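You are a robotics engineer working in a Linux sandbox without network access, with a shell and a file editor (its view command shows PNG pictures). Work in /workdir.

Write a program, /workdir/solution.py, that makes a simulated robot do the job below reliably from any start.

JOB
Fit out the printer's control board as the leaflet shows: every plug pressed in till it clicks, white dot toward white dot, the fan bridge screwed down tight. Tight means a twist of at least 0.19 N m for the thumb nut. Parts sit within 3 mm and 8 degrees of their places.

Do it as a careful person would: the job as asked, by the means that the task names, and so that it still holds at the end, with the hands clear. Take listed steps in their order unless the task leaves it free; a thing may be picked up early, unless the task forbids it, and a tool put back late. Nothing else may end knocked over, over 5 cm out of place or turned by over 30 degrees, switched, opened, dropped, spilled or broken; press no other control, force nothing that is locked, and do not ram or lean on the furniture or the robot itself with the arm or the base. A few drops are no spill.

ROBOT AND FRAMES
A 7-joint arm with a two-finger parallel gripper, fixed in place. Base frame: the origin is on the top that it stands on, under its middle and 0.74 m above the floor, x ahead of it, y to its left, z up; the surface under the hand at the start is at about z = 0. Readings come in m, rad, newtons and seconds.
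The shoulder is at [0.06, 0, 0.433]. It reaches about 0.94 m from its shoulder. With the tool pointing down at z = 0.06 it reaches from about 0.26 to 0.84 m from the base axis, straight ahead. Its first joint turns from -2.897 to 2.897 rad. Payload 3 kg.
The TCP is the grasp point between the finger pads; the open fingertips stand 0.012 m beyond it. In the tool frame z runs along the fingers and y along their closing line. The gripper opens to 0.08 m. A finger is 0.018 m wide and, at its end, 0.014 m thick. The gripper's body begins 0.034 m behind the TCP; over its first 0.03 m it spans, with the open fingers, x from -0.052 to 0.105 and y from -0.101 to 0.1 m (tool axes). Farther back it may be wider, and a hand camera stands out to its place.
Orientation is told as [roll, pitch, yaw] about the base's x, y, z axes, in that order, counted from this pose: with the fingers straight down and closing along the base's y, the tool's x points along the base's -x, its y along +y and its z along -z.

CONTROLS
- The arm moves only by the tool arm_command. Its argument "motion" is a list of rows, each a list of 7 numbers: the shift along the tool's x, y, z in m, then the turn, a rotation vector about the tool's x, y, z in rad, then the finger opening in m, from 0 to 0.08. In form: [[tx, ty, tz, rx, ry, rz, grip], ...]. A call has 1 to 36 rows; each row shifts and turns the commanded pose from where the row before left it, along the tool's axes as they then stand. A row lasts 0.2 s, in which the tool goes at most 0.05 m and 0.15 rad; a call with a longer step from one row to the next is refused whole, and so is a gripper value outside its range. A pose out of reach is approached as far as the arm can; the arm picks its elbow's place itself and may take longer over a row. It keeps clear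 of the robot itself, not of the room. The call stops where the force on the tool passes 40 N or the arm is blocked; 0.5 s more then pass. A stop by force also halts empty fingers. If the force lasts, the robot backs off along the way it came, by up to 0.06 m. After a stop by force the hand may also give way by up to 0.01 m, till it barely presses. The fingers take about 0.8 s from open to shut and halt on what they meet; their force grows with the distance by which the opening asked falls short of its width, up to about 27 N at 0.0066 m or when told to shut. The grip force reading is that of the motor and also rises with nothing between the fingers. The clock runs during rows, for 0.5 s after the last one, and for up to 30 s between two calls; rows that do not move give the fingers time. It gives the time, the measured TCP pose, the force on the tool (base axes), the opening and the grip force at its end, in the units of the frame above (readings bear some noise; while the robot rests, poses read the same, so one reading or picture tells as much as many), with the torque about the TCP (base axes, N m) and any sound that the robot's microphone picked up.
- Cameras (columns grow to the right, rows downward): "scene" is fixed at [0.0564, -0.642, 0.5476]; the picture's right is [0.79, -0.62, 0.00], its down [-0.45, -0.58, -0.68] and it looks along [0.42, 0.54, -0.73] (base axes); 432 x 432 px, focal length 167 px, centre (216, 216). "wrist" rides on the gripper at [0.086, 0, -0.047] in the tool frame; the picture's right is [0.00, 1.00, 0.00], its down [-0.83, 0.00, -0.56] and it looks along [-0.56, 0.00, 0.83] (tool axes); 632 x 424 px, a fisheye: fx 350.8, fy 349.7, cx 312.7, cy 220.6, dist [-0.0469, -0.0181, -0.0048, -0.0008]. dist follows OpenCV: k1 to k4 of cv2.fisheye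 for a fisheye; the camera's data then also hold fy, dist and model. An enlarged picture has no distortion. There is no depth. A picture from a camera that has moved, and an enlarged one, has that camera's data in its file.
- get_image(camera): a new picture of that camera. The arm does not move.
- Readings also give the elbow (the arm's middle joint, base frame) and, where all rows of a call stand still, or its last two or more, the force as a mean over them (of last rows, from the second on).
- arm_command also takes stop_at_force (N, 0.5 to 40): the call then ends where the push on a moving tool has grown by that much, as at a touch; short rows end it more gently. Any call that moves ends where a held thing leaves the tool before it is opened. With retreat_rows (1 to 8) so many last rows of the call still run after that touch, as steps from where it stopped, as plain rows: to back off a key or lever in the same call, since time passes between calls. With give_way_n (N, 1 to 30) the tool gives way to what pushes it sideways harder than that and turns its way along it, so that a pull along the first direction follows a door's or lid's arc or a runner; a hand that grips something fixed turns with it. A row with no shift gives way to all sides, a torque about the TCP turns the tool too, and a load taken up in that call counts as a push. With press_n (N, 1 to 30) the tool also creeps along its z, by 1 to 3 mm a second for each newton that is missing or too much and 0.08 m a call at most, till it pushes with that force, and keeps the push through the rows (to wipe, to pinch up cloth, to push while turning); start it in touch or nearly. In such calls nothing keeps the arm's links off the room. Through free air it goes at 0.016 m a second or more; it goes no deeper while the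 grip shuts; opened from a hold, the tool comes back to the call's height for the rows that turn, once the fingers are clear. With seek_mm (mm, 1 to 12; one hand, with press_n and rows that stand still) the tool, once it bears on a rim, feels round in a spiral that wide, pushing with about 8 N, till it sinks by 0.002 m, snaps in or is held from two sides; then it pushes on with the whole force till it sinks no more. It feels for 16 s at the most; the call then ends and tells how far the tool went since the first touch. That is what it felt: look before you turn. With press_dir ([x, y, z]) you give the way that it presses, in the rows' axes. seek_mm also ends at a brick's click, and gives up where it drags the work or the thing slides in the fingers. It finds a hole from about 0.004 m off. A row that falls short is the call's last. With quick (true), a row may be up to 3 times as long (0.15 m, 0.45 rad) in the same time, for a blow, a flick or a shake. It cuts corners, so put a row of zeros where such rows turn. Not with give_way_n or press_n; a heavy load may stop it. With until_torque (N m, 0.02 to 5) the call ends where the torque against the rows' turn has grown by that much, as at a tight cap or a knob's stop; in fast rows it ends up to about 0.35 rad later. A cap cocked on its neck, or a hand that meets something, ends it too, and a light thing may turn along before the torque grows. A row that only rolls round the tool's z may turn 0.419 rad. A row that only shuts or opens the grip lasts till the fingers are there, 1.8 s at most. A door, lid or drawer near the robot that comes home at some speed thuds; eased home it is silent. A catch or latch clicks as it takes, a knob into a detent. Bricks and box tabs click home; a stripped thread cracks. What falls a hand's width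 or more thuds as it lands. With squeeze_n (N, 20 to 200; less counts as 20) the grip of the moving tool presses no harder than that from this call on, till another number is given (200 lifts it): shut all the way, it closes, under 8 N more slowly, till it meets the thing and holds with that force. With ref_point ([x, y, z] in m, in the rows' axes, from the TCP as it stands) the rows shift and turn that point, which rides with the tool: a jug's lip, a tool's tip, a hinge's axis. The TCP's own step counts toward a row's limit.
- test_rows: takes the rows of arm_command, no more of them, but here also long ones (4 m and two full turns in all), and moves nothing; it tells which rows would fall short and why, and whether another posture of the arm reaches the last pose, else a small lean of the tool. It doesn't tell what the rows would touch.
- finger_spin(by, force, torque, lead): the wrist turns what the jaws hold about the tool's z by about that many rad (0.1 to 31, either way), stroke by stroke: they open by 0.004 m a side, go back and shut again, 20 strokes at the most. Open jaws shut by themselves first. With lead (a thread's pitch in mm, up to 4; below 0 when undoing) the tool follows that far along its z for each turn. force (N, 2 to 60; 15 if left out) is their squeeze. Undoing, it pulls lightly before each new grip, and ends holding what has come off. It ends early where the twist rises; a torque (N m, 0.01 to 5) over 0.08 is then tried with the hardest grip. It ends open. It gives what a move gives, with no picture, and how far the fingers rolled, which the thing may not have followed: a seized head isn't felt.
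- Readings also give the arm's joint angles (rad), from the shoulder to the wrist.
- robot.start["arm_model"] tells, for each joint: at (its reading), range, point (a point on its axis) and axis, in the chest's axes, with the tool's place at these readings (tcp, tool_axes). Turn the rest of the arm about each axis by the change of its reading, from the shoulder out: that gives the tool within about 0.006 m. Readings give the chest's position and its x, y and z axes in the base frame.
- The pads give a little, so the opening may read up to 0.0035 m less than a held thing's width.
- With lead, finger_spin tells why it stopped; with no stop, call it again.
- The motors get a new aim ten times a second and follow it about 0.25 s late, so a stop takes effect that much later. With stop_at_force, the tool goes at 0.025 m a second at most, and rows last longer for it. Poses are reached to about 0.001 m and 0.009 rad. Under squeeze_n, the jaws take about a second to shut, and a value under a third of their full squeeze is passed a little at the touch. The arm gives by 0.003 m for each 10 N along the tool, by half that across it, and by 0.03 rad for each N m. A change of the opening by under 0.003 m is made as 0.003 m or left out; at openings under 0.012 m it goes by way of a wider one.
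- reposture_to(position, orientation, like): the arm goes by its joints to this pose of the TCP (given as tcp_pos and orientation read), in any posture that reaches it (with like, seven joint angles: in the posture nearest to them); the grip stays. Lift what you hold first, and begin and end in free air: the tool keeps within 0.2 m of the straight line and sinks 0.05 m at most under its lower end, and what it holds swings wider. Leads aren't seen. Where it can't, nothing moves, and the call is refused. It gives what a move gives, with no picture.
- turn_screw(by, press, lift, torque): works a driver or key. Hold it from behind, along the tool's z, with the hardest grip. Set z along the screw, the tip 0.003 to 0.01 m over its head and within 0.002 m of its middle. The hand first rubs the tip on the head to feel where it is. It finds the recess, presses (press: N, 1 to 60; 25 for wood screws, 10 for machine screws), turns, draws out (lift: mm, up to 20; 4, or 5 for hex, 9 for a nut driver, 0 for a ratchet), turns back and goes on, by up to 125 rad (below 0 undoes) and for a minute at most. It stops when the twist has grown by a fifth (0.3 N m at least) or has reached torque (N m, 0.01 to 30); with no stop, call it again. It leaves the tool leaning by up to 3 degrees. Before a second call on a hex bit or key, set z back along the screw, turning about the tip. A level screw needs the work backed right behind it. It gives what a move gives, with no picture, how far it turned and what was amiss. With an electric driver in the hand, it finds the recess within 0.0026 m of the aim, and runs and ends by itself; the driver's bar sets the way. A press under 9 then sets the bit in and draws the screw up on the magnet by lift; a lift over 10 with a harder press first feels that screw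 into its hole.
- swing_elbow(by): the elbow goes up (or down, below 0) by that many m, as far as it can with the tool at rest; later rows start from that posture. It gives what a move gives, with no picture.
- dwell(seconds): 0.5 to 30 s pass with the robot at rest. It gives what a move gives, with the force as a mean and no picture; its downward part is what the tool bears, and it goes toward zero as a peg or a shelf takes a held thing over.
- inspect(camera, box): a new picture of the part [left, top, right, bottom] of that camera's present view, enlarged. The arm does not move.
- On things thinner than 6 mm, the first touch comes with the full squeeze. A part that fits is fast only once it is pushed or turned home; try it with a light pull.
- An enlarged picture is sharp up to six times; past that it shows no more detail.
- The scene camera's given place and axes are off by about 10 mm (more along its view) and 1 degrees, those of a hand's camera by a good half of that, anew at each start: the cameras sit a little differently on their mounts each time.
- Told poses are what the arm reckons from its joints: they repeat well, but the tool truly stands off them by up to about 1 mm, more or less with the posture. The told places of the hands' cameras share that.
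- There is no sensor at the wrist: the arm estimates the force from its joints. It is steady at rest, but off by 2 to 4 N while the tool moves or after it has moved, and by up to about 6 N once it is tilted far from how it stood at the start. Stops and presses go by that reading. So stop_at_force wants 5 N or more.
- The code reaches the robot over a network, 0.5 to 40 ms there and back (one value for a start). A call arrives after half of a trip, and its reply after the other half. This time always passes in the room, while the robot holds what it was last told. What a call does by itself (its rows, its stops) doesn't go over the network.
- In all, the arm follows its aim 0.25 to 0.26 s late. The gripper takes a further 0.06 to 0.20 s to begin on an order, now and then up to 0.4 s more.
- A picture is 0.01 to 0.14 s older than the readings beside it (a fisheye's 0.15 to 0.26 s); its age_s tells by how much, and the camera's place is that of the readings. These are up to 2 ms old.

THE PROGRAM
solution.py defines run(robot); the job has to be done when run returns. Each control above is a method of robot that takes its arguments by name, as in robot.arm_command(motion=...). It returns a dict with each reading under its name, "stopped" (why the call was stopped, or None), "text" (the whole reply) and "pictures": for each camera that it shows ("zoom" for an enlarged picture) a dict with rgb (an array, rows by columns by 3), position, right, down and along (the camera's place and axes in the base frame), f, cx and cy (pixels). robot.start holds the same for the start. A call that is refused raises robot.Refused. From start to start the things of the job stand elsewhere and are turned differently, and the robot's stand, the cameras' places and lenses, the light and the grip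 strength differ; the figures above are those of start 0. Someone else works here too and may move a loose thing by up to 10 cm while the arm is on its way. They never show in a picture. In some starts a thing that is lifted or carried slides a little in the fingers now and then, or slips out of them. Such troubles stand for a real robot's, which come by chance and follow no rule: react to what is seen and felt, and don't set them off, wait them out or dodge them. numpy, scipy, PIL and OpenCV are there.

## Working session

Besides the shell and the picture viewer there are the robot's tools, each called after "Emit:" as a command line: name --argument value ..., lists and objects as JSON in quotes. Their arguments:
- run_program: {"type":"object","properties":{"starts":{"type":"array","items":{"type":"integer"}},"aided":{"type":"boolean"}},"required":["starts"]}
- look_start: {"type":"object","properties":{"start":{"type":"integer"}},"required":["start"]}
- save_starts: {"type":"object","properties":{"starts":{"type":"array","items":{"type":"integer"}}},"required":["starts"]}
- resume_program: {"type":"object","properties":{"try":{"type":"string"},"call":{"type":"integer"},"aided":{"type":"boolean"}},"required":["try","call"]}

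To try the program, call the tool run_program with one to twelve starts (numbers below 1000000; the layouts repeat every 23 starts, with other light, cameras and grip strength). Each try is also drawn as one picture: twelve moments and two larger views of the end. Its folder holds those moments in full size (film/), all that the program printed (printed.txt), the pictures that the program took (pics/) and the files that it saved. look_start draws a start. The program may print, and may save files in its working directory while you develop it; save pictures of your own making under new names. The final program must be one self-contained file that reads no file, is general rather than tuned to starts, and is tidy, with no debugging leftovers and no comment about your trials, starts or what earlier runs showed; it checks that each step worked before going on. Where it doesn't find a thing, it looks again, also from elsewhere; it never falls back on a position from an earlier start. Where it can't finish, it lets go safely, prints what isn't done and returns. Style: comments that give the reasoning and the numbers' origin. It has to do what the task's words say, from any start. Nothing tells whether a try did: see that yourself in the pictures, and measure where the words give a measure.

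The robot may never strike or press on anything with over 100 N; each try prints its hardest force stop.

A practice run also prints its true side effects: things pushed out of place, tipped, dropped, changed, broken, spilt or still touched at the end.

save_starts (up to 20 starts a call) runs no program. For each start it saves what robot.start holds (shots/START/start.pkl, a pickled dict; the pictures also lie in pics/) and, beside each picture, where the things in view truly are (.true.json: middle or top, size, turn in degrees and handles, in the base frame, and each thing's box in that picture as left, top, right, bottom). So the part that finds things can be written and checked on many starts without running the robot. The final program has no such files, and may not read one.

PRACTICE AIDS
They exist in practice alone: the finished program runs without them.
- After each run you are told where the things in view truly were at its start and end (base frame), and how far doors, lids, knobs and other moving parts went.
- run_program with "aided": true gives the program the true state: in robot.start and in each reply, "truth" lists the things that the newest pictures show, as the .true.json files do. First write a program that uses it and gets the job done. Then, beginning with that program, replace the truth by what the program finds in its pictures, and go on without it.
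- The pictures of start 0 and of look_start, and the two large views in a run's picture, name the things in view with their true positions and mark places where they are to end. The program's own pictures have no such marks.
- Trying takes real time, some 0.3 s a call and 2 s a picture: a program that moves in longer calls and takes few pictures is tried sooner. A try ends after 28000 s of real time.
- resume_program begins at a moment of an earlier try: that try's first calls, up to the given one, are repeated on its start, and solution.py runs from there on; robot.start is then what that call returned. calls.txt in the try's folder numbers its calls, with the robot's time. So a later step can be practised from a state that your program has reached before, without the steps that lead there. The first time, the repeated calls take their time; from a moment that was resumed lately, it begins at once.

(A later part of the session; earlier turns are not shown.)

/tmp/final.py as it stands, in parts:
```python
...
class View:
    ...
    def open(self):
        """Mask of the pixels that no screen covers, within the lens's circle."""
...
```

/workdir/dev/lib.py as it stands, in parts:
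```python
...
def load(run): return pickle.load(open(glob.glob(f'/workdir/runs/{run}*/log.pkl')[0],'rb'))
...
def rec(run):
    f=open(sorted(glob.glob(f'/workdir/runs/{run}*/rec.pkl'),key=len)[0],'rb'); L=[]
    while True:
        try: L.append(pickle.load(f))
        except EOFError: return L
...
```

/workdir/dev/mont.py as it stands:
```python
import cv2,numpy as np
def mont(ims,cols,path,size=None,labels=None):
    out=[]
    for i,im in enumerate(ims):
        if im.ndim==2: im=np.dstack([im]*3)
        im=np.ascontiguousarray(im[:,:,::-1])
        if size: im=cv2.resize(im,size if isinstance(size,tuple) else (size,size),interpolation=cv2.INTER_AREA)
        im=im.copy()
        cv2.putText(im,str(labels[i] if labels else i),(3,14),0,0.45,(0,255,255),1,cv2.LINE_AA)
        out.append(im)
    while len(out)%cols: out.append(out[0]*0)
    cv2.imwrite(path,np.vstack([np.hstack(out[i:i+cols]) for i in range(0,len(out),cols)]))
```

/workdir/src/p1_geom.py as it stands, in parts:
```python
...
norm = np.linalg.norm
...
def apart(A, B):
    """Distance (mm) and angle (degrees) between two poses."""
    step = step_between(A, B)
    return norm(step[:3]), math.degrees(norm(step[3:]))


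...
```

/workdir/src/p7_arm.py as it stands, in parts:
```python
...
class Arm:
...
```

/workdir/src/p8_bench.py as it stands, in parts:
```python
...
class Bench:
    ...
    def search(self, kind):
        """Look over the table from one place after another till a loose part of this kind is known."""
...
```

```bash
cd /workdir; cat src/p5_view.py; sed -n '/^def rated_fit/,/^def sight_board/p' src/p6_find.py | head -120; cat dev/t_105.py
```

```text
# ----------------------------------------------------------------------------------------------
# Pictures, and fitting a shape's edges to them
# ----------------------------------------------------------------------------------------------

class View:
    """A picture with its camera. `mount` corrects the told camera pose, `gains` its colours."""

    def __init__(self, picture, mount=np.eye(4), gains=None):
        self.rgb = np.ascontiguousarray(picture["rgb"], np.uint8)
        u, _, vt = np.linalg.svd(np.array([picture[k] for k in ("right", "down", "along")]).T)
        self.told = pose(u @ vt, 1000 * np.array(picture["position"]))
        self.f = np.array([picture["f"], picture.get("fy", picture["f"])])
        self.centre = np.array([picture["cx"], picture["cy"]])
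        self.dist = picture.get("dist")
        self.screens = []           # (shape, pose) of things that may hide what is looked for
        self.backdrop = {}          # for a colour, the mask of where the bench itself has it
        self.gains = white_balance(self.rgb) if gains is None else gains
        burnt = cv2.inRange(self.rgb, (0, 0, 0), (244, 244, 244))[..., None] == 0     # gains would tint these
        self.smooth = cv2.GaussianBlur(np.where(burnt, self.rgb, self.rgb * self.gains), (0, 0), 0.7)
        self.size = np.array(self.rgb.shape[1::-1])
        self.remount(mount)

    def remount(self, mount):
        self.T = self.told @ mount
        self.eye = self.T[:3, 3]

    def _stretch(self, angle):
        return 1 + sum(k * angle ** (2 * i + 2) for i, k in enumerate(self.dist))

    def project(self, points):
        q = (np.asarray(points) - self.eye) @ self.T[:3, :3]
        if self.dist is None:
            return self.centre + self.f * q[..., :2] / np.maximum(q[..., 2:], 1e-3)
        r = norm(q[..., :2], axis=-1, keepdims=True) + 1e-9
        angle = np.arctan2(r, q[..., 2:])
        return self.centre + self.f * q[..., :2] / r * angle * self._stretch(np.minimum(angle, 1.2))

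    def rays(self, pixels):
        q = (np.asarray(pixels, float) - self.centre) / self.f
        depth = np.ones_like(q[..., :1])
        if self.dist is not None:
            angle = r = norm(q, axis=-1, keepdims=True) + 1e-9
            for _ in range(12):
                angle = r / self._stretch(np.minimum(angle, 1.2))
            q, depth = q / r * np.sin(angle), np.cos(angle)
        return unit(np.concatenate([q, depth], -1)) @ self.T[:3, :3].T

    def on_level(self, pixels, z):
        """Where the rays through these pixels meet the level z."""
        rays = self.rays(pixels)
        return self.eye + rays * (z - self.eye[2]) / np.minimum(rays[..., 2:], -1e-3)

    def shows(self, points, border=3):
        """Which points are inside the picture and not behind a screen."""
        u = self.project(points)
        seen = ((u >= border) & (u < self.size - border)).all(-1)
        for shape, T in self.screens:
            back = inverse(T)
            seen[seen] = ~shape.hides(apply(back, points[seen]), apply(back, self.eye))
        return seen

    def shadow(self, shape, T, grown=0):
        """Mask of the pixels that the shape covers, grown by so many pixels."""
        mask = np.zeros(self.size[::-1], np.uint8)
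        for span in shape.spans:
            corners = apply(T, shape.corners[span])
            # Points between the corners too, as the fisheye bends straight edges.
            between = [corners + share * (corners[:, None] - corners) for share in (0.15, 0.3, 0.5)]
            points = np.reshape(between, (-1, 3)) if len(corners) <= 8 else corners
            points = points[(points - self.eye) @ self.T[:3, 2] > 5]
            if len(points) > 2:
                polygon = cv2.convexHull(self.project(points).round().astype(np.int32))
                cv2.fillConvexPoly(mask, polygon, 1)
                cv2.polylines(mask, [polygon], True, 1, 1 + 2 * grown)
        return mask > 0

    def open(self):
        """Mask of the pixels that no screen covers, within the lens's circle."""
        mask = np.ones(self.size[::-1], bool)
        if self.dist is not None:
            rows, columns = np.indices(mask.shape)
            mask = np.hypot(columns - self.centre[0], rows - self.centre[1]) < 0.95 * self.f[0]
        for shape, T in self.screens:
            mask &= ~self.shadow(shape, T, 3)
        return mask

    def masks(self):
        return colour_masks(self.smooth)

    def votes(self, points, colour):
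        """For each point: 1 where the picture has that colour, -1 where another, 0 where unseen."""
        pixels = self.project(points).round()
        inside = np.clip(pixels, 0, self.size - 1).astype(int)
        at = inside[..., 1], inside[..., 0]
        return ((pixels == inside).all(-1) & self.open[at]) * (2 * self.masks[colour][at].astype(np.int8) - 1)

    def tensor(self):
        """Colour gradient products (xx, xy, yy), in units of the picture's grain."""
        # The root lets edges between dark faces count about as much as bright ones.
        image = cv2.GaussianBlur(np.sqrt(self.rgb.astype(np.float32) + 12), (0, 0), 0.9)
        gx, gy = cv2.Sobel(image, cv2.CV_32F, 1, 0), cv2.Sobel(image, cv2.CV_32F, 0, 1)
        add = np.ones((1, 3), np.float32)
        products = cv2.merge([cv2.transform(p, add) for p in (gx * gx, gx * gy, gy * gy)])
        grain = np.percentile(products[::5, ::5, 0] + products[::5, ::5, 2], 40)
        return products / np.float32(grain + 0.03)

    def edges_near(self, pixels, normals, sigma):
        """Along each normal: the offset of the picture's edge nearby, and how sure it is (0..1)."""
        reach = int(2.5 * sigma) + 2
        offsets = np.arange(-reach, reach + 1, dtype=np.float32)
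        normals = normals.astype(np.float32)
        grid = pixels[:, None].astype(np.float32) + offsets[:, None] * normals[:, None]
        xx, xy, yy = cv2.split(cv2.remap(self.tensor, grid, None, cv2.INTER_LINEAR))
        nx, ny = normals[:, :1], normals[:, 1:]
        across = np.maximum(nx * nx * xx + 2 * nx * ny * xy + ny * ny * yy, 0)
        # An edge that runs over 25 degrees off the model's counts for nothing.
        power = np.maximum(across - 4.6 * (xx + yy - across), 0)[:, 1:-1]
        r = np.sqrt(across)
        left, here, right = r[:, :-2], r[:, 1:-1], r[:, 2:]
        peak = (here >= left) & (here > right)
        at = offsets[1:-1] + peak * 0.5 * (right - left) / np.maximum(2 * here - left - right, 1e-6)
        weight = peak * power / (power + 12) * np.exp(-0.5 * (at / sigma) ** 2)
        sharpened = weight * weight
        return (sharpened * at).sum(1) / (sharpened.sum(1) + 1e-9), weight.max(1)


def shown_edges(shape, T, view):
    eye = apply(inverse(T), view.eye)
    index = shape.facing_edges(eye)
    index = index[view.shows(apply(T, shape.points[index]))]
    return index[~shape.hides(shape.points[index], eye)]


def match_edges(shape, T, view, index, sigma):
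    """Look for the edge samples `index` within about sigma mm of where the pose T puts them.

    Gives their places, the direction across each edge as the camera sees it, how far along that
    direction the picture has the edge (mm), and how sure that is.
    """
    points = apply(T, shape.points[index])
    sight = points - view.eye
    across = unit(np.cross(sight, shape.tangents[index] @ T[:3, :3].T))
    pixels = view.project(points)
    normals = unit(across @ view.T[:3, :2])
    scale = np.maximum(((view.project(points + 0.1 * across) - pixels) * normals).sum(1) * 10, 0.1)
    offset, sure = view.edges_near(pixels, normals, max(1.0, sigma * float(np.median(scale))))
    return points, across, offset / scale, sure


def slide(shape, T, view, reach, depth=0):
    """Shift T to where most of its edges show: up to `reach` mm across the line of sight, `depth` along it."""
    index = shown_edges(shape, T, view)
    if len(index) < 12:
        return T
    index = index[::1 + len(index) // 200]
    points = apply(T, shape.points[index])
    nx, ny = unit(np.cross(points - view.eye, shape.tangents[index] @ T[:3, :3].T) @ view.T[:3, :2]).T
    sight = swing(Z, points.mean(0) - view.eye)
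    pixels = view.project(points)
    rates = view.project(points + sight.T[:, None]) - pixels
    steps = np.linspace(-reach, reach, 31)
    shifts = np.array(list(itertools.product(steps, steps, np.unique(np.linspace(-depth, depth, 7)))))
    grid = (pixels + np.tensordot(shifts, rates, 1)).astype(np.float32)
    pitch = norm(rates[0], axis=1).mean() * reach / 15
    strength = view.tensor[..., :1] + view.tensor[..., 2:]
    field = cv2.GaussianBlur(view.tensor / (strength + 25), (0, 0), max(0.5, 0.6 * pitch))
    xx, xy, yy = cv2.split(cv2.remap(field, grid, None, cv2.INTER_LINEAR))
    across = xx @ (nx * nx) + 2 * xy @ (nx * ny) + yy @ (ny * ny)
    return shifted(T, sight @ shifts[(2 * across - (xx + yy).sum(1)).argmax()])


def fit(shape, T, view, sigmas, prior=None):
    """Move the pose T till the shape's edges lie on those of the picture.

    The search narrows through `sigmas` (mm). `prior` is a pose and a 6x6 weight that holds the
    fit to it where the picture tells little. Gives the pose and the share of edges found.
    """
    for i, sigma in enumerate(sigmas):
        if i % 3 == 0:
            index = shown_edges(shape, T, view)
        if len(index) < 12:
            return T, 0.0
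        points, across, offset, sure = match_edges(shape, T, view, index, sigma)
        J = np.c_[across, np.cross(points - T[:3, 3], across)]
        H, g = J.T @ (J * sure[:, None]), J.T @ (sure * offset)
        if prior:
            H += prior[1]
            g += prior[1] @ step_between(T, prior[0])
        # While matches are loose, damping keeps the badly seen directions from running away.
        H += np.diag([1, 1, 1, 100, 100, 100]) * (0.01 + 2 * min(sigma, 1) ** 2)
        T = nudged(T, np.linalg.solve(H, g))
    return T, float(sure.mean())
def rated_fit(kind, T, view, sigmas, hold=(0.02, 2)):
    """Fit a part, and rate it by its edges, its colours and its dot: about 1.5 for a sure match.

    `hold` are the weights that keep its place and its turn near T's.
    """
    T, edges = fit(kind.shape, T, view, sigmas, (T, np.diag(np.repeat(hold, 3))))
    return edges + Gallery(kind).agreement(T, view) + 0.08 * mark_seen(kind, T, view), T


def best_first(results):
    return sorted(results, key=lambda result: -result[0])


def right_way_round(kind, rating, T, view):
    """Only small things tell a part's sides apart, so the poses that look alike get a trial of their own."""
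    others = [T @ other for other in kind.lookalikes]
    others.sort(key=lambda other: -Gallery(kind).agreement(other, view) - 0.08 * mark_seen(kind, other, view))
    return best_first([(rating, T)] + [rated_fit(kind, other, view, COARSE[1:] + FINE) for other in others[:9]])[0]


def plain_pose(kind, T):
    """Of a round part's equal poses, the one whose x axis is most nearly up; a spacer is never upside down."""
    if kind is SPACER and T[2, 2] < 0:
        T = T @ pose(about(X, 180), kind.height * Z)
    return T @ pose(about(Z, heading(T[2]))) if kind.round else T


def grounded(kind, T, eye, floor):
    """T moved along the line of sight till the part rests at the height `floor`."""
    sight = apply(T, kind.shape.middle) - eye
    return shifted(T, sight * (floor - apply(T, kind.shape.corners)[:, 2].min()) / sight[2])


def recognise(kind, view, point, floor):
    """Rating and pose of the best match of this kind near a point, resting at about the height `floor`."""
    mask = view.masks[kind.main] & ~view.backdrop.get(kind.main, np.False_)
    rows, columns = np.nonzero(mask[::3, ::3])
    sight = unit(point - view.eye)
    rays = view.rays(3 * np.c_[columns, rows])
    spots = view.eye + rays * norm(point - view.eye) / (rays @ sight)[:, None]
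    spots = spots[view.shows(spots)]
    for _ in range(3):
        near = norm(spots - point, axis=1) < 1.1 * kind.radius
        if near.sum() < 10:
            return -1.0, None
        point = spots[near].mean(0)
    guesses = [grounded(kind, T, view.eye, floor) for T in Gallery(kind).guesses(view, point, 4 if kind.round else 9)]
    if kind.round:
        guesses.append(slide(kind.shape, grounded(kind, pose(p=point - kind.shape.middle), view.eye, floor), view, 10))
    results = best_first(rated_fit(kind, T, view, COARSE) for T in guesses)
    results = best_first(rated_fit(kind, T, view, FINE) for _, T in results[:3])
    return right_way_round(kind, *results[0], view)
from lib import *
D='/workdir/runs/037_start105/pics/'; g=pic(D+'000_wrist.png').gains
def V(n):
    c=json.load(open(D+f'{n}_zoom.json')); c['rgb']=cv2.imread(D+f'{n}_zoom.png')[:,:,::-1]; v=View(c,np.eye(4),g); tool=v.T@inverse(CAMERA); return v,tool
v,tool=V(578); pads=pad_shape(18.6)
P,s=fit(pads,slide(pads,tool,v,8,8),v,COARSE+FINE,(tool,np.diag([0,0,0,1e6,1e6,1e6]))); off=inverse(tool)@P; print(s,off[:3,3])
v.screens=[(finger_shape(18),P)]
r,T=recognise(YELLOW,v,P[:3,3]+8*P[:3,2],P[2,3]-18); H=inverse(P)@T; print(r,H)
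for n in (581,583):
    v,tool=V(n); tool=tool@off; v.screens=[(finger_shape(18),tool)]
    for a in (0,-12,12,-25,25,-45,45):
        guess=slide(YELLOW.shape,tool@pose(about(Y,a))@H,v,8 if a else 3); r,T=rated_fit(YELLOW,guess,v,COARSE+FINE,(.02,200))
        print(n,a,round(r-abs(a)/300,2),step_between(H,inverse(tool)@T)*[1,1,1,57,57,57])
```

```bash
cd /workdir; ls runs/037_start108 | head; cat runs/037_start108/printed.txt | tail -20; grep -n "force" runs/037_start108/calls.txt | grep -v stop_at_force | head -10; head -5 runs/037_start108/calls.txt | cut -c1-300; cat dev/t_pert.py dev/ed.py
```

```text
calls.txt
film
film.png
pics
printed.txt
solution.py
1 1.3 s arm_command
2 3.2 s reposture_to
3 3.2 s get_image
4 3.4 s inspect
5 6.3 s reposture_to
from lib import *
np.set_printoptions(precision=2,suppress=True,linewidth=200)
rng=np.random.default_rng(0)
for k in range(int(sys.argv[3])):
    j=offline(sys.argv[1],int(sys.argv[2])); b=j.bench; kind,place,depth=STEPS[j.done]
    for p in b.loose(kind): p.T=shifted(p.T,np.r_[rng.uniform(-2.5,2.5,2),0]*(k>0))
    for pl in j.planners(kind,b.board@pose(p=place)):
        ms=list(itertools.islice(pl.moves(),1))
        if ms: break
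    print(pl.part.kind.name,pl.part.middle,pl.aside,pl.slack,[(m.purpose,round(m.cost,1),m.tool[2,:3],[round(gap(placed(o[None],m.tool),TRUNK,60),1) for o in OUTRIGGERS]) for m in ms])
def ed(name,*pairs):
    import glob
    p=glob.glob(f'/workdir/src/{name}*.py')[0]; s=open(p).read()
    for a,b in zip(pairs[::2],pairs[1::2]):
        if isinstance(a,tuple):
            i=s.index(a[0]); j=s.index(a[1],i) if a[1] else len(s); s=s[:i]+b+s[j:]
        else:
            assert s.count(a)==1,(s.count(a),a); s=s.replace(a,b)
    open(p,'w').write(s)
```

```bash
cd /workdir; awk '{$1="";$2="";$3=""; print}' runs/037_start108/calls.txt | cut -c1-90 | sort | uniq -c | sort -rn | head -20; ls runs/037_start108/film; wc -l runs/037_start1*/calls.txt; cat dev/fp.py; cat dev/build.py; sed -n '/class Gallery/,/^def rated_fit/p' src/p6_find.py
```

```text
    528    arm_command
    303    reposture_to
    186    inspect
     11    get_image
00_0s.png
01_47s.png
02_96s.png
03_156s.png
04_243s.png
05_375s.png
06_586s.png
07_723s.png
08_894s.png
09_1100s.png
10_1356s.png
11_1657s.png
  1052 runs/037_start100/calls.txt
   840 runs/037_start101/calls.txt
   267 runs/037_start102/calls.txt
   827 runs/037_start103/calls.txt
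   910 runs/037_start104/calls.txt
   877 runs/037_start105/calls.txt
   519 runs/037_start106/calls.txt
   921 runs/037_start107/calls.txt
  1028 runs/037_start108/calls.txt
   886 runs/037_start109/calls.txt
   925 runs/037_start110/calls.txt
   907 runs/037_start111/calls.txt
  9959 total
"""fp.py RUNDIR picnums... -> pics/a.jpg ; prints the call number of each picture"""
import sys,glob,cv2,json
from mont import mont
d='/workdir/runs/'+sys.argv[1]; P=sorted([p for p in glob.glob(d+'/pics/*.png') if '/000_' not in p],key=lambda p:int(p.split('/')[-1].split('_')[0]))
C=[l.split() for l in open(d+'/calls.txt') if l.split()[-1] in('inspect','get_image')]
S=[(p,c) for p,c in zip(P,C) if str(int(p.split('/')[-1].split('_')[0])) in sys.argv[2:]]
for p,c in S: j=json.load(open(p[:-4]+'.json')); print(p.split('/')[-1],'call',c[0],c[1],j['position'],j['along'])
mont([cv2.imread(p)[:,:,::-1] for p,_ in S],4,'/workdir/pics/a.jpg',320,[p.split('/')[-1][:4]+' c'+c[0] for p,c in S])
"""build.py final|dev -> /workdir/solution.py"""
import sys,glob,re,shutil
if sys.argv[1]=='dev': shutil.copy('/workdir/dev/sol_dev.py','/workdir/solution.py'); sys.exit()
if sys.argv[1]=='resume':   # resume RUNDIR CALL NSTEPS
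    s=open('/workdir/dev/sol_dev.py').read().replace("job=j); return j",f'''job=j)
        restore(j,{sys.argv[2]!r},{sys.argv[3]}); lib.STEPS_ALL=lib.STEPS
        def work():
            for step in STEPS[j.done:j.done+{sys.argv[4]}]:
                j.do_step(*step); j.done+=1; DEBUG('DONE',kind=step[0],t=j.arm.reading['t'])
        j.work=work; return j''').replace("robot=Rec(robot);",f"l=pickle.load(open('/workdir/runs/{sys.argv[2]}/rec.pkl','rb')); robot=Rec(robot); robot.start={{**robot.start,'pictures':{{k:P_(l,k) for k in l[2]['pictures']}}}};")
    open('/workdir/solution.py','w').write(s); sys.exit()
parts=[open(f).read().strip('\n') for f in sorted(glob.glob('/workdir/src/p*.py'))]
s='\n\n\n'.join(parts)+'\n'
s=''.join(l for l in s.splitlines(True) if not l.lstrip().startswith('DEBUG(') and not l.rstrip().endswith('# DEBUG'))
assert 'DEBUG' not in s; compile(s,'solution.py','exec')
open(sys.argv[2] if len(sys.argv)>2 else '/workdir/solution.py','w').write(s); print(s.count('\n'),'lines')
class Gallery:
    """Small colour-label pictures of a shape from all sides, centred on its main colour."""

    SIZE = 40

    def __init__(self, kind):
        self.shape = shape = kind.shape
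        main = kind.main
        self.colours = sorted(set(shape.colours) - {"any"}, key=lambda name: (name != main, name))
        self.pitch = 1.2 * norm(shape.high - shape.low) / self.SIZE
        steps = (np.arange(self.SIZE) - (self.SIZE - 1) / 2) * self.pitch
        self.grid = np.stack([*np.meshgrid(steps, steps), np.zeros((self.SIZE,) * 2)], -1).reshape(-1, 3)
        self.sides = [swing(Z, direction) for direction in sphere(260)]
        self.anchors, pictures = [], []
        for R in self.sides:
            anchor = shape.middle
            for _ in range(2):
                origins = anchor + self.grid @ R.T
                labels = self.labels(origins, np.tile(R[:, 2], (len(origins), 1)))
                centred, anchor = anchor, origins[labels[0]].mean(0) if labels[0].any() else anchor
            self.anchors.append(centred)
            pictures.append(labels.ravel())
        self.pictures = np.array(pictures, np.float32)

    def labels(self, origins, directions):
        names = np.array(self.shape.colours + [""])[self.shape.first_hit(origins, directions)]
        return np.array([names == name for name in self.colours])

    def sampled(self, view, points):
        """The view's colours at these points, like labels(); a half where it may be the bench that shows."""
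        pixels = np.clip(view.project(points).round(), 0, view.size - 1).astype(int)
        column, row = pixels.reshape(-1, self.SIZE ** 2, 2).T
        seen = np.stack([view.masks[name][row, column].T for name in self.colours], 1).astype(np.float32)
        if self.colours[0] in view.backdrop:
            seen[:, 0] *= 1 - 0.5 * view.backdrop[self.colours[0]][row, column].T
        return seen

    def guesses(self, view, centre, count):
        """The most different poses that explain the blob of the main colour round `centre`."""
        frames = [swing(Z, centre - view.eye) @ about(Z, a) for a in range(0, 360, 8)]
        seen = self.sampled(view, centre + np.array([self.grid @ F.T for F in frames]))
        weight = np.where(np.arange(len(self.colours)) == 0, 1, 0.6)[:, None].astype(np.float32)
        scores = self.pictures @ ((seen - np.float32(0.5)) * weight).reshape(len(frames), -1).T
        found = []
        for flat in np.argsort(-scores, axis=None)[:600]:
            i, j = divmod(flat, len(frames))
            R = frames[j] @ self.sides[i].T
            if all(np.trace(R.T @ T[:3, :3]) < 1 + 2 * math.cos(math.radians(22)) for T in found):
                found.append(pose(R, centre - R @ self.anchors[i]))
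                if len(found) == count:
                    break
        return found

    def agreement(self, T, view):
        """How well the shape at T explains the view's colours (0..1)."""
        centre = apply(T, self.shape.middle)
        points = centre + self.grid @ swing(Z, centre - view.eye).T
        shown = view.shows(points)
        want = self.labels(apply(inverse(T), points), unit(points - view.eye) @ T[:3, :3]) & shown
        seen = self.sampled(view, points)[0] * shown
        return (want * seen).sum() / max((want.any(0) | (seen[0] == 1)).sum(), 1)


def mark_seen(kind, T, view):
    """1 if the part's white dot shows where the pose T puts it, -1 if it ought to but doesn't, else 0."""
    if kind.mark is None:
        return 0
    mark = T @ kind.mark
    spot = apply(mark, [0.2 * Z])
    if (unit(view.eye - spot[0]) @ mark[:3, 2] < 0.25 or not view.shows(spot)[0]
            or kind.shape.hides(apply(inverse(T), spot), apply(inverse(T), view.eye))[0]):
        return 0
    points = apply(mark, stack((circle(0.7, sides=12), 0), (circle(2.4, sides=12), 0)))
    palest = cv2.remap(view.smooth, view.project(points)[None].astype(np.float32), None, cv2.INTER_LINEAR)[0].min(1)
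    return 1 if np.median(palest[:12]) > 1.25 * np.median(palest[12:]) + 8 else -1


COARSE, FINE = (1.5, 1.2, 1, 0.8, 0.6, 0.5), (0.5, 0.4, 0.3, 0.2, 0.15, 0.15)


def rated_fit(kind, T, view, sigmas, hold=(0.02, 2)):
```

```bash
cd /workdir; cat src/p4_things.py; cat dev/lib.py | head -150
```

```text
# ----------------------------------------------------------------------------------------------
# The things of the job. All sizes were measured by fitting these models to enlarged pictures.
# A part's frame: the middle of its underside, z up as it is fitted, its white dot toward +y.
# ----------------------------------------------------------------------------------------------

class Kind:
    """A kind of part.

    `main` is its chief colour and `blocks` (w, d, z0, z1, y) are its bulk. `turns` are the turns
    about z that leave it the same. `lean` is how far from upright it may be let go on the table
    and still settle upright: about half its tipping angle, and 0 if it can't stand. `mark` is the
    pose of its white dot. `cube` tells that its body looks much the same from all sides.
    """

    def __init__(self, name, main, solids, blocks, turns=(0,), lean=0, mark=None, fillers=(), spacing=1.0, cube=False):
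        self.name, self.main, self.blocks, self.turns, self.lean = name, main, blocks, turns, lean
        self.mark = mark
        self.shape = Shape(solids + ([] if mark is None else [dot(mark)]), spacing, fillers)
        self.boxes = np.array([box((-w / 2, y - d / 2, z0), (w / 2, y + d / 2, z1)) for w, d, z0, z1, y in blocks])
        self.height = self.shape.high[2]
        self.radius = norm(self.shape.high - self.shape.low) / 2
        self.round = len(turns) > 2
        # Other poses, in its own frame, that only small things tell from the true one.
        centre = np.mean(blocks[-1][2:4]) * Z
        tips = [np.eye(3), about(Y, 180)] + [about(axis, a) for axis in (X, Y) for a in (-90, 90) if cube]
        spins = [about(Z, a) for a in range(0, 360, 90 if cube else 180) if a not in turns[1:]]
        self.lookalikes = [pose(A @ B, centre - A @ B @ centre) for A in tips for B in spins][1:]


def keyed_foot(w, d, height, key):
    side = outline(w, d, key=key)
    return stack((outline(w - 1.6, d - 1.6, key=key - 0.5), 0), (side, 0.8), (side, height))


def dot(T):
    return "white", apply(T, prism(circle(1.5, sides=12), 0, 0.1))


def driver(name, colour):
    return Kind(name, colour,
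                [("black", keyed_foot(12.4, 19, 8, 3)), ("purple", block(16.5, 25, 8, 9.6, bevel=0.3)),
                 (colour, block(13.2, 13.7, 9.6, 11.7, 0, -1)),
                 *[(colour, block(1.4, 13.6, 11.7, 22.9, x, -1)) for x in (-5.75, 5.75)]],
                [(12.4, 19, 0, 8, 0), (16.5, 25, 8, 9.6, 0), (13.2, 13.7, 9.6, 22.9, -1)],
                lean=13, mark=pose(p=(5.4, 9.6, 9.6)), fillers=[(colour, block(11.5, 13.4, 11.7, 22.8, 0, -1))])


def fuse(name, colour):
    blades = [stack((outline(0.3, 3.5, 0, y), 0), (outline(1.2, 5.2, 0, y), 0.7), (outline(1.2, 5.2, 0, y), 6.7))
              for y in (-4.6, 4.6)]
    return Kind(name, colour, [(colour, block(5.3, 19, 6.7, 19, bevel=0.7)), *[("white", b) for b in blades]],
                [(1.2, 14.4, 0, 6.7, 0), (5.3, 19, 6.7, 19, 0)], turns=(0, 180))


ANY_TURN = tuple(range(0, 360, 15))
BLUE, GOLD = driver("blue driver", "blue"), driver("gold driver", "yellow")
RED, YELLOW = fuse("red fuse", "red"), fuse("yellow fuse", "yellow")
GREEN = Kind("green plug", "green",
             [("green", keyed_foot(12, 9, 7.9, 2.5)), ("green", block(15, 15, 7.9, 21.8, bevel=0.8)),
              *[("black", block(4.6, 0.1, 10.8, 16.9, x, -7.55)) for x in (-3.6, 3.6)]],
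             [(12, 9, 0, 7.9, 0), (15, 15, 7.9, 21.8, 0)], lean=10, mark=pose(p=(5, 5, 21.8)), cube=True)
RELAY = Kind("relay", "orange",
             [("black", keyed_foot(12, 16, 5.9, 3)), ("orange", block(17, 22, 5.9, 23.8, bevel=0.8))],
             [(12, 16, 0, 5.9, 0), (17, 22, 5.9, 23.8, 0)], lean=10, mark=pose(p=(5.5, 8, 23.8)), cube=True)
RADIO = Kind("wireless module", "blue",
             [("black", keyed_foot(6, 19, 7.9, 2)), ("blue", block(1.6, 24, 7.9, 39.9)),
              ("white", block(2.6, 21.2, 10.2, 29.4, -2.0, bevel=0.5)), ("black", block(2.6, 20.2, 10.4, 29.4, 2.0)),
              *[("yellow", block(0.1, 1.2, 32, 38, -0.85, y)) for y in np.arange(-8.6, 4, 3)]],
             [(6, 19, 0, 7.9, 0), (1.6, 24, 7.9, 39.9, 0), (6.7, 21.2, 10.2, 29.4, 0)],
             mark=pose(about(Y, -90), (-0.8, 9, 36)))
STICK = Kind("firmware stick", "teal",
             [("white", block(4.4, 12.1, 0, 12.4)),
              ("teal", stack((rounded(8.3, 18, 3), 12.4), (rounded(8.3, 18, 3), 40.4), (rounded(5.3, 15, 1.5), 42)))],
             [(4.4, 12.1, 0, 12.4, 0), (8.3, 18, 12.4, 42, 0)], turns=(0, 180))
SPACER = Kind("spacer", "white",
              [("white", stack((circle(7.4), 0), (circle(8), 0.6), (circle(8), 33.4), (circle(7.4), 34))),
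               ("any", prism(circle(3.3), -0.03, 34.03))], [(16, 16, 0, 34, 0)], ANY_TURN, lean=12)
NUT = Kind("thumb nut", "yellow",
           [("yellow", prism(circle(12.4), 5, 14)), ("any", prism(circle(3.35), -0.03, 14.03))],
           [(14, 14, 0, 5, 0), (24.6, 24.6, 5, 14, 0)], ANY_TURN, lean=20,
           fillers=[("yellow", prism(circle(7), 0, 5))])
BRIDGE = Kind("fan bridge", "orange",
              [("orange", block(220, 44, 0, 4)),
               *[("any", prism(circle(3.45, x, 0, 12), -0.03, 4.03)) for x in (-96, 96)],
               *[("black", prism(rounded(40, 40, 3) + [x, 0], 4, 14)) for x in (-46, 0, 46)],
               *[("white", prism(circle(8.2, x, 0, 16), 14, 14.03)) for x in (-46, 0, 46)]],
              [(220, 44, 0, 4, 0), (132, 40, 4, 14, 0)], turns=(0, 180), lean=20, spacing=2)
KINDS = (BLUE, GOLD, GREEN, RED, YELLOW, RELAY, RADIO, STICK, SPACER, BRIDGE, NUT)

# The board's frame: the middle of the circuit board's top, x along it, y toward the leaflet.
BOARD_TOP = 9.8
POSTS = ((-96, 35), (96, 35))
POST_TOP = 45.4
SEAT = 1.4          # the sockets' floor
SOCKETS = [  # plug, x, y, opening w and d, height; in the leaflet's order (its steps 2 to 7)
    *[(BLUE, x, 35, 13.05, 19.6, 7.4) for x in (-64, -32, 0, 32)], (GOLD, 64, 35, 13.05, 19.6, 7.4),
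    *[(GREEN, x, -40, 12.6, 9.6, 7.4) for x in (-92, -66, -40)],
    (RED, -12, -40, 1.8, 15, 6.3), (YELLOW, 10, -40, 1.8, 15, 6.3), (RELAY, 38, -40, 12.6, 16.6, 5.4),
    (RADIO, 68, -40, 6.6, 19.6, 7.4), (STICK, 94, -40, 5, 12.5, 10.5)]
BRIDGE_SEAT = SEAT + SPACER.height
NUT_SEAT = BRIDGE_SEAT + 4

# The leaflet's steps: a part, its place on the board, and how deep it goes in or on. A nut's
# place is on the tip of its thread.
STEPS = [*[(kind, (x, y, SEAT), h - SEAT) for kind, x, y, _, _, h in SOCKETS],
         *[(SPACER, (x, y, SEAT), POST_TOP - SEAT) for x, y in POSTS],
         (BRIDGE, (0, 35, BRIDGE_SEAT), POST_TOP - BRIDGE_SEAT),
         *[(NUT, (x, y, POST_TOP - 0.5), 0.5) for x, y in POSTS]]


def board_model():
    solids = [("pcb", block(220, 140, -1.6, 0))]
    boxes = [box((-110, -70, -6), (110, 70, 0)), box((-129, -87, -10), (129, 87, -5.7)),
             box((-105, -8, 0), (-83, 2, 8)), box((-71, 61, 0), (71, 68, 6))]
    for kind, x, y, w, d, h in SOCKETS:
        wall = 1.5 if kind is STICK else 2
        profile = ((wall, 0), (wall, h), (1, h), (0, h - 1), (0, 0))    # with the 1 mm lead-in
        solids += [("any", stack(*[(outline(w + 2 * out, d + 2 * out, x, y)[[k - 1, k]], z) for out, z in profile]))
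                   for k in range(4)]
        boxes.append(box((x - w / 2 - wall, y - d / 2 - wall, 0), (x + w / 2 + wall, y + d / 2 + wall, h)))
        if len(kind.turns) == 1:
            solids.append(dot(pose(p=(x + w / 2 + 2.7, y + d / 2 + 6.2, -0.05))))
    solids += [("any", block(12.7, 6.3, 0, 6, x, 64.5)) for x in range(-64, 65, 32)]
    solids += [("any", prism(circle(4, x, -3, 16), 0, 7.8)) for x in (-100, -88)]
    for x, y in POSTS:
        thread, tip = circle(3.05, x, y, 16), circle(2.2, x, y, 16)
        solids += [("any", prism(circle(2.8, x, y, 16), 0, 35.4)),
                   ("any", stack((thread, 35.4), (thread, 45.1), (tip, POST_TOP)))]
        boxes.append(box((x - 3, y - 3, 0), (x + 3, y + 3, POST_TOP)))
    return Shape(solids, 1.6, [("any", block(258, 174, -9.8, -5.8))]), np.array(boxes)


BOARD, BOARD_BOXES = board_model()
WALL = np.array([box((-2000, 390, 0), (2000, 900, 2000))])      # behind the leaflet, with its cable trunk
PCB, PLATE = Shape([("pcb", block(220, 140, -1.6, 0))], 50), Shape([("white", block(258, 174, -9.8, -5.8))], 50)
TERMINALS = Shape([("green", block(w + 5, d + 5, 0, h, x, y)) for kind, x, y, w, d, h in SOCKETS if kind is GREEN], 50)


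def holder_model(pockets):
    """A 6 mm tray with pockets (x, y, w, d) whose walls stand 4.5 mm high."""
    solids = [("white", block(w, d, 6, 10.5, x, y)) for x, y, w, d in pockets]
    solids.append(("white", prism(rounded(188, 128, 8), 0, 6)))
    return Shape(solids, 2.5), np.array([box(corners.min(0), corners.max(0)) for _, corners in solids])


DRIVER_HOLDER = holder_model([(x, y, 17.6, 24.2) for x in (-60, 0, 60) for y in (-35, 35)])
PLUG_HOLDER = holder_model([*[(x, 35, 17.2, 14.2) for x in (-69, -22, 25)], (70, 35, 11.2, 24.2),
                            (-69.5, -35, 6.2, 19.4), (-24, -35, 6.2, 19.4), (46, -35, 9.5, 17.2)])

# The leaflet is a card folded like a roof; its frame is the middle of its front foot.
LEAFLET_HALF, LEAFLET_RIDGE, LEAFLET_BACK = 209, np.array([0, 147, 265]), 190
LEAFLET = Shape([("white", np.array([side * LEAFLET_HALF * X + corner for side in (-1, 1)
                                     for corner in (0 * Y, LEAFLET_RIDGE, LEAFLET_BACK * Y)]))], 6)
LEAFLET_BOXES = np.array([
    box((-LEAFLET_HALF, 0, 0), (LEAFLET_HALF, 0, norm(LEAFLET_RIDGE - foot)), 6,
        pose(swing(Z, LEAFLET_RIDGE - foot), foot))
    for foot in np.outer(np.linspace(0, LEAFLET_BACK, 4), Y)])


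@functools.lru_cache
def finger_shape(opening):
    """The fingers as they hide things from the wrist camera (tool frame)."""
    solids = []
    for side in (-1, 1):
        y = side * (opening / 2 + 7)
        solids += [("any", block(19, 15, -7, 12.8, 0, y)),
                   ("any", stack((outline(21, 10, 0, y + side * 4), -7), (outline(23, 18, 0, y + side * 13), -34)))]
    return Shape(solids, spacing=50)


def pad_shape(opening):
    """The black finger pads, which show wider on the camera's side; a filler covers their grooved faces."""
    return Shape([("black", block(w, d, -4.75, 10.73, x, side * (opening + d) / 2))
                  for w, d, x in ((17.5, 8.35, -0.05), (0.1, 9.37, 8.75)) for side in (-1, 1)], 0.6,
                 [("any", block(18, 2, -5, 11, 0, side * (opening / 2 + 0.7))) for side in (-1, 1)])
import os
os.environ["OPENBLAS_NUM_THREADS"]="1"
import sys,glob,pickle,os,time,json
sys.path.insert(0,'/workdir/dev')
for _f in sorted(glob.glob('/workdir/src/p*.py')): exec(compile(open(_f).read(),_f,'exec'))
from mont import mont
np.set_printoptions(suppress=True,linewidth=200,precision=2)
def draw(view,shape,T,im=None,up=1,col=None):
    if im is None: im=cv2.resize(view.rgb,None,fx=up,fy=up,interpolation=cv2.INTER_CUBIC)
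    idx=shown_edges(shape,T,view)
    if len(idx):
        p,a,o,s=match_edges(shape,T,view,idx,0.12)
        for u,q in zip(view.project(p),s):
            cv2.circle(im,tuple(int(v) for v in ((u+.5)*up-.5)*16),14,col or ((255,255,0) if q>.4 else (255,0,0)),-1,cv2.LINE_AA,4)
    return im
def fit_dims(model,par,groups,free,sigmas,spacing=1.0,fixpose=False,verbose=True):
    """groups: list of [T,[views]]; fits poses and named dims"""
    from types import SimpleNamespace as NS
    par=dict(par); par0=dict(par)
    for sg in sigmas:
        sh=mk(model(NS(**par)),spacing); dP=[]
        for k in free:
            c=np.vstack([v for _,v in model(NS(**{**par,k:par[k]+.01}))]); d=(c-sh.corners)/.01
            dP.append(d[sh.ends[:,0]]*(1-sh.share)+d[sh.ends[:,1]]*sh.share)
        dP=np.array(dP); n=len(free); N=n+6*len(groups); H=np.eye(N)*.05; H[:n,:n]+=np.eye(n)*1; g=np.zeros(N); S=[]; E=[]
        for gi,(T,vs) in enumerate(groups):
            for v in vs:
                idx=shown_edges(sh,T,v)
                if not len(idx): continue
                p,a,o,s=match_edges(sh,T,v,idx,sg); S.append(s.mean()); E.append(np.sqrt((s*o*o).sum()/s.sum()))
                J=np.c_[np.einsum('kij,ij->ik',dP[:,idx],a@T[:3,:3]),a,np.cross(p-T[:3,3],a)]
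                ii=np.r_[0:n,n+6*gi:n+6*gi+6]; H[np.ix_(ii,ii)]+=J.T@(J*s[:,None]); g[ii]+=J.T@(s*o)
        d=np.linalg.solve(H,g)
        for i,k in enumerate(free): par[k]+=d[i]
        for gi,G in enumerate(groups): G[0]=nudged(G[0],d[n+6*gi:n+6*gi+6])
    if verbose:
        print('score',np.round(S,2),'rms',np.mean(E).round(3)); print(', '.join('%s=%.2f'%(k,par[k]) for k in par))
    return par,mk(model(NS(**par)),spacing)
M0=pose(turn(np.array([2.9,3.2,-6.0])/1000),[1.95,-2.8,4.7])   # mount of start 0
def tri(obs):
    A=np.zeros((3,3)); b=np.zeros(3)
    for v,u in obs:
        d=v.rays(u); P=np.eye(3)-np.outer(d,d); A+=P; b+=P@v.eye
    return np.linalg.solve(A,b)
def load(run): return pickle.load(open(glob.glob(f'/workdir/runs/{run}*/log.pkl')[0],'rb'))
def pic(path,mount=np.eye(4)):
    c=json.load(open(path[:-4]+'.json')); c['rgb']=cv2.imread(path)[:,:,::-1]; return View(c,mount)

def mk(s,spacing=1.0): return Shape([x for x in s if x[0][0]!='_'],spacing,[(x[0][1:],x[1]) for x in s if x[0][0]=='_'])
class Rec:
    """robot proxy that logs every call (pictures as jpg-free arrays) to log.pkl"""
    def __init__(s,robot): s.r=robot; s.start=robot.start; s.Refused=robot.Refused; s.f=open('rec.pkl','wb'); s.n=0; s.put('start',{},robot.start); s.t=0
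    def put(s,name,kw,r):
        s.truth=r.get("truth") or []
        r=dict(r); r['pictures']={k:{**p,'rgb':cv2.imencode('.jpg',np.ascontiguousarray(p['rgb'][:,:,::-1]),[cv2.IMWRITE_JPEG_QUALITY,96,cv2.IMWRITE_JPEG_SAMPLING_FACTOR,cv2.IMWRITE_JPEG_SAMPLING_FACTOR_444])[1]} for k,p in (r.get('pictures') or {}).items()}
        pickle.dump((name,kw,r),s.f); s.f.flush()
    def __getattr__(s,name):
        def f(**kw):
            t=time.time()
            try: r=getattr(s.r,name)(**kw)
            except s.Refused as e: print('REFUSED',name,kw,'from',_dbg['arm'].joints.tolist(),e,flush=True); raise
            s.t+=time.time()-t; s.n+=1; s.put(name,kw,r); return r
        return f
def rec(run):
    f=open(sorted(glob.glob(f'/workdir/runs/{run}*/rec.pkl'),key=len)[0],'rb'); L=[]
    while True:
        try: L.append(pickle.load(f))
        except EOFError: return L
def P_(l,k=None):
    p=l[2]['pictures']; p=p[k] if k else list(p.values())[-1]
    return {**p,'rgb':cv2.imdecode(p['rgb'],1)[:,:,::-1]}
_dbg={'n':0,'on':False,'robot':None}
def DEBUG(tag,view=None,kind=None,T=None,**kw):
    n=_dbg['n']=_dbg['n']+1; c=_dbg['robot'].n if _dbg['robot'] else 0
    f=lambda v: np.round(v,2) if not isinstance(v,str) and not (isinstance(v,list) and v and isinstance(v[0],str)) and v is not None else v
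    print(f'[{n} c{c}] {tag}',kind.name if kind else '',*(() if T is None else (apply(T,kind.shape.middle).round(1),'up',T[2,:3])),*[f'{k}={f(v)}' for k,v in kw.items() if k[0]!='_' and k not in('point','floor','kinds')],flush=True)
    if _dbg['on'] and tag in('DONE','MISHAP','START'):
        j=_dbg['job']; os.makedirs('state',exist_ok=True); b=j.bench
        pickle.dump(dict(board=b.board,leaflet=b.leaflet,holders=[h[2] for h in b.holders],bare=b.bare,parts=[(p.kind.name,p.T,p.rating,p.fitted,p.moves) for p in b.parts],mount=j.arm.mount,done=j.done,aim=j.arm.aim,grip=j.arm.grip,joints=j.arm.joints,failed=b.failed_grips),open(f'state/{c}.pkl','wb'))
    if _dbg['on'] and view is not None:
        os.makedirs('dbg',exist_ok=True)
        d=dict(tag=tag,kind=kind and kind.name,T=T,kw=kw,jpg=cv2.imencode('.jpg',np.ascontiguousarray(view.rgb[:,:,::-1]),[1,96,cv2.IMWRITE_JPEG_SAMPLING_FACTOR,cv2.IMWRITE_JPEG_SAMPLING_FACTOR_444])[1],cam=view.T,f=view.f,centre=view.centre,dist=view.dist,gains=view.gains,call=c,reading={k:v for k,v in _dbg['arm'].reading.items() if k not in('pictures','arm_model')})
        pickle.dump(d,open(f'dbg/{n:03d}.pkl','wb'))
def dbg(path):
    d=pickle.load(open(path,'rb')); C=d['cam']
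    v=View(dict(rgb=cv2.imdecode(d['jpg'],1)[:,:,::-1],right=C[:3,0],down=C[:3,1],along=C[:3,2],position=C[:3,3]/1000,f=d['f'][0],fy=d['f'][1],cx=d['centre'][0],cy=d['centre'][1],dist=d['dist']),np.eye(4),d['gains'])
    a=Arm.__new__(Arm); a.reading=d['reading']; v.screens=[(finger_shape(round(a.width)),a.pose),(STAND_SHAPE,np.eye(4))]
    d['tool']=a.pose; d['view']=v; d['kind']=KN.get(d['kind']); return d
KN={k.name:k for k in KINDS}
def audit(robot,j):
    """aided runs: where the parts truly are, in the true board's frame"""
    if 'truth' not in robot.start: return
    j.arm.set_grip(60); j.bench.look_at(j.bench.board[:3,3],300,straight_down(j.bench.board[:3,0])); seen={}
    DEBUG('final',j.bench.picture(apply(j.bench.board,rim(236,156,0,2))))
    for x in (-70,70):
        u=j.arm.sight().project(ball(apply(j.bench.board,(x,0,20)),75)); w=np.r_[np.maximum(u.min(0),0),np.minimum(u.max(0),j.arm.wide.size)]
        t=robot.inspect(camera='wrist',box=w.round().astype(int).tolist())['truth']; t=t['things'] if isinstance(t,dict) else t
        for x in t: seen[x['name'],tuple(x['centre'])]=x
    B=[x for x in seen.values() if 'board' in x['name']]; Bi=inverse(j.bench.board)
    print('AUDIT',' | '.join('%s %s %.0f'%(x['name'][:5],(apply(Bi,np.array(x['centre'])*1000)).round().astype(int).tolist(),(x.get('yaw',0)-heading(j.bench.board[:3,0])+180)%360-180) for x in sorted(seen.values(),key=lambda x:x['name'])))
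def restore(j,run,call):
    d=pickle.load(open(f'/workdir/runs/{run}/state/{call}.pkl','rb')); b=j.bench
    b.board,b.leaflet,b.bare,b.failed_grips=d['board'],d['leaflet'],d['bare'],d['failed']; b.holders=[(*H,T) for H,T in zip((DRIVER_HOLDER,PLUG_HOLDER),d['holders'])]; b.parts=[]
    for n,T,r,f,m in d['parts']: P=Part(KN[n],T,r); P.fitted=f; P.moves=m; b.parts.append(P)
    j.arm.mount,j.done,j.arm.aim,j.arm.grip=d['mount'],d['done'],d['aim'],d['grip']; return d
def offline(run,call):
    """a Job in the state saved at that call, with no robot"""
    from types import SimpleNamespace as NS
    l=pickle.load(open(f'/workdir/runs/{run}/rec.pkl','rb')); st=dict(l[2]); st['pictures']={k:P_(l,k) for k in st['pictures']}
    j=Job(NS(start=st)); d=restore(j,run,call); j.arm.reading={**st,'joint angles':d['joints']}; return j
```

```bash
cd /workdir; cat > dev/t_slip.py <<'E'
from lib import *
import re
def ps(r):
    a=Arm.__new__(Arm); a.reading=r; return a.pose
for d in sorted(glob.glob('/workdir/runs/0[23]*')):
    if not os.path.exists(d+'/rec.pkl') or not os.path.exists(d+'/log.txt'): continue
    log=open(d+'/log.txt').read().splitlines()
    ev=[i for i,l in enumerate(log) if 'MISHAP' in l and ('left the tool' in l or 'gone from' in l)]
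    if not ev: continue
    f=open(d+'/rec.pkl','rb'); L=[]
    while True:
        try: l=pickle.load(f); l[2].pop('pictures',None); l[2].pop('truth',None); L.append(l)
        except Exception: break
    for i in ev:
        c=int(re.search(r' c(\d+)\]',log[i]).group(1))
        pl=[l for l in log[:i] if '] plan' in l]
        if not pl or c>=len(L): continue
        kind=re.search(r'kind=(.*?) purpose=(\S+)',pl[-1]); k=kind.group(1)
        M=[j for j in range(c+1) if 'tcp_pos' in L[j][2]]
        a,b=ps(L[M[-2]][2]),ps(L[M[-1]][2])
        nxt=[l for l in log[i:i+40] if ('] examine '+k in l or '] refit '+k in l)]
        p=np.array(re.search(k+r' \[(.*?)\]',nxt[0]).group(1).split(),float) if nxt else np.zeros(3)*np.nan
        print(d[-11:],c,k[:10],kind.group(2),L[c][0][:6],'at',b[:3,3].round(),'moved',(b-a)[:3,3].round(),'rot %.0f'%apart(a,b)[1],'z',b[:3,2].round(1),'y',b[:2,1].round(1),'flew',(p-b[:3,3])[:2].round(),'%.0f'%norm((p-b[:3,3])[:2]),'ff %.0f'%L[M[-2]][2]['finger_force'])
E
cd dev; python t_slip.py | sed 's/\. / /g; s/  */ /g' | cut -c1-170
```

```text
Traceback (most recent call last):
  File "/workdir/dev/t_slip.py", line 18, in <module>
    kind=re.search(r'kind=(.*?) purpose=(\S+)',pl[-1]); k=kind.group(1)
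                                                          ^^^^^^^^^^
AttributeError: 'NoneType' object has no attribute 'group'
```

```bash
cd /workdir/dev; sed -i "s/kind=(.\*?) purpose/plan (.*?) purpose/" t_slip.py; python t_slip.py | sed 's/\. / /g; s/  */ /g' | cut -c1-170
```

```text
/022_start7 416 green plug stand repost at [ 253 -757 89.] moved [ 0 -0 0.] rot 0 z [ 0.7 -0.3 -0.7] y [ 0 -0.9] flew [ -77 -132.] 153 ff 0
/022_start7 428 fan bridge stand* arm_co at [ -2 -400 72.] moved [ 0 -0 54.] rot 0 z [-0 -0 -1.] y [-0 1.] flew [ 0 -0.] 1 ff 41
/022_start7 458 fan bridge stand* repost at [ 70 -511 87.] moved [ 35 -51 2.] rot 29 z [ 0 0 -1.] y [ 0.9 -0.5] flew [nan nan] nan ff 41
024_start14 156 blue drive lay repost at [570 375 90.] moved [-32 25 2.] rot 47 z [ 0 0 -1.] y [-0 -1.] flew [10 42.] 43 ff 35
/024_start6 151 blue drive stand repost at [ 54 440 86.] moved [24 -9 2.] rot 51 z [ 0.6 -0.4 -0.7] y [ 0.2 -0.7] flew [ -35 -112.] 117 ff 40
/024_start6 452 green plug stand repost at [664 174 105.] moved [-100 -6 -1.] rot 23 z [ 0.3 -0.5 -0.8] y [-0.4 -0.9] flew [-114 -10.] 114 ff 40Traceback (most recent call last):
  File "/workdir/dev/t_slip.py", line 22, in <module>
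    p=np.array(re.search(k+r' \[(.*?)\]',nxt[0]).group(1).split(),float) if nxt else np.zeros(3)*np.nan
               ^^^^^^^^^^^^^^^^^^^^^^^^^^^^^^^^^^^^^^^
AttributeError: 'NoneType' object has no attribute 'group'
```

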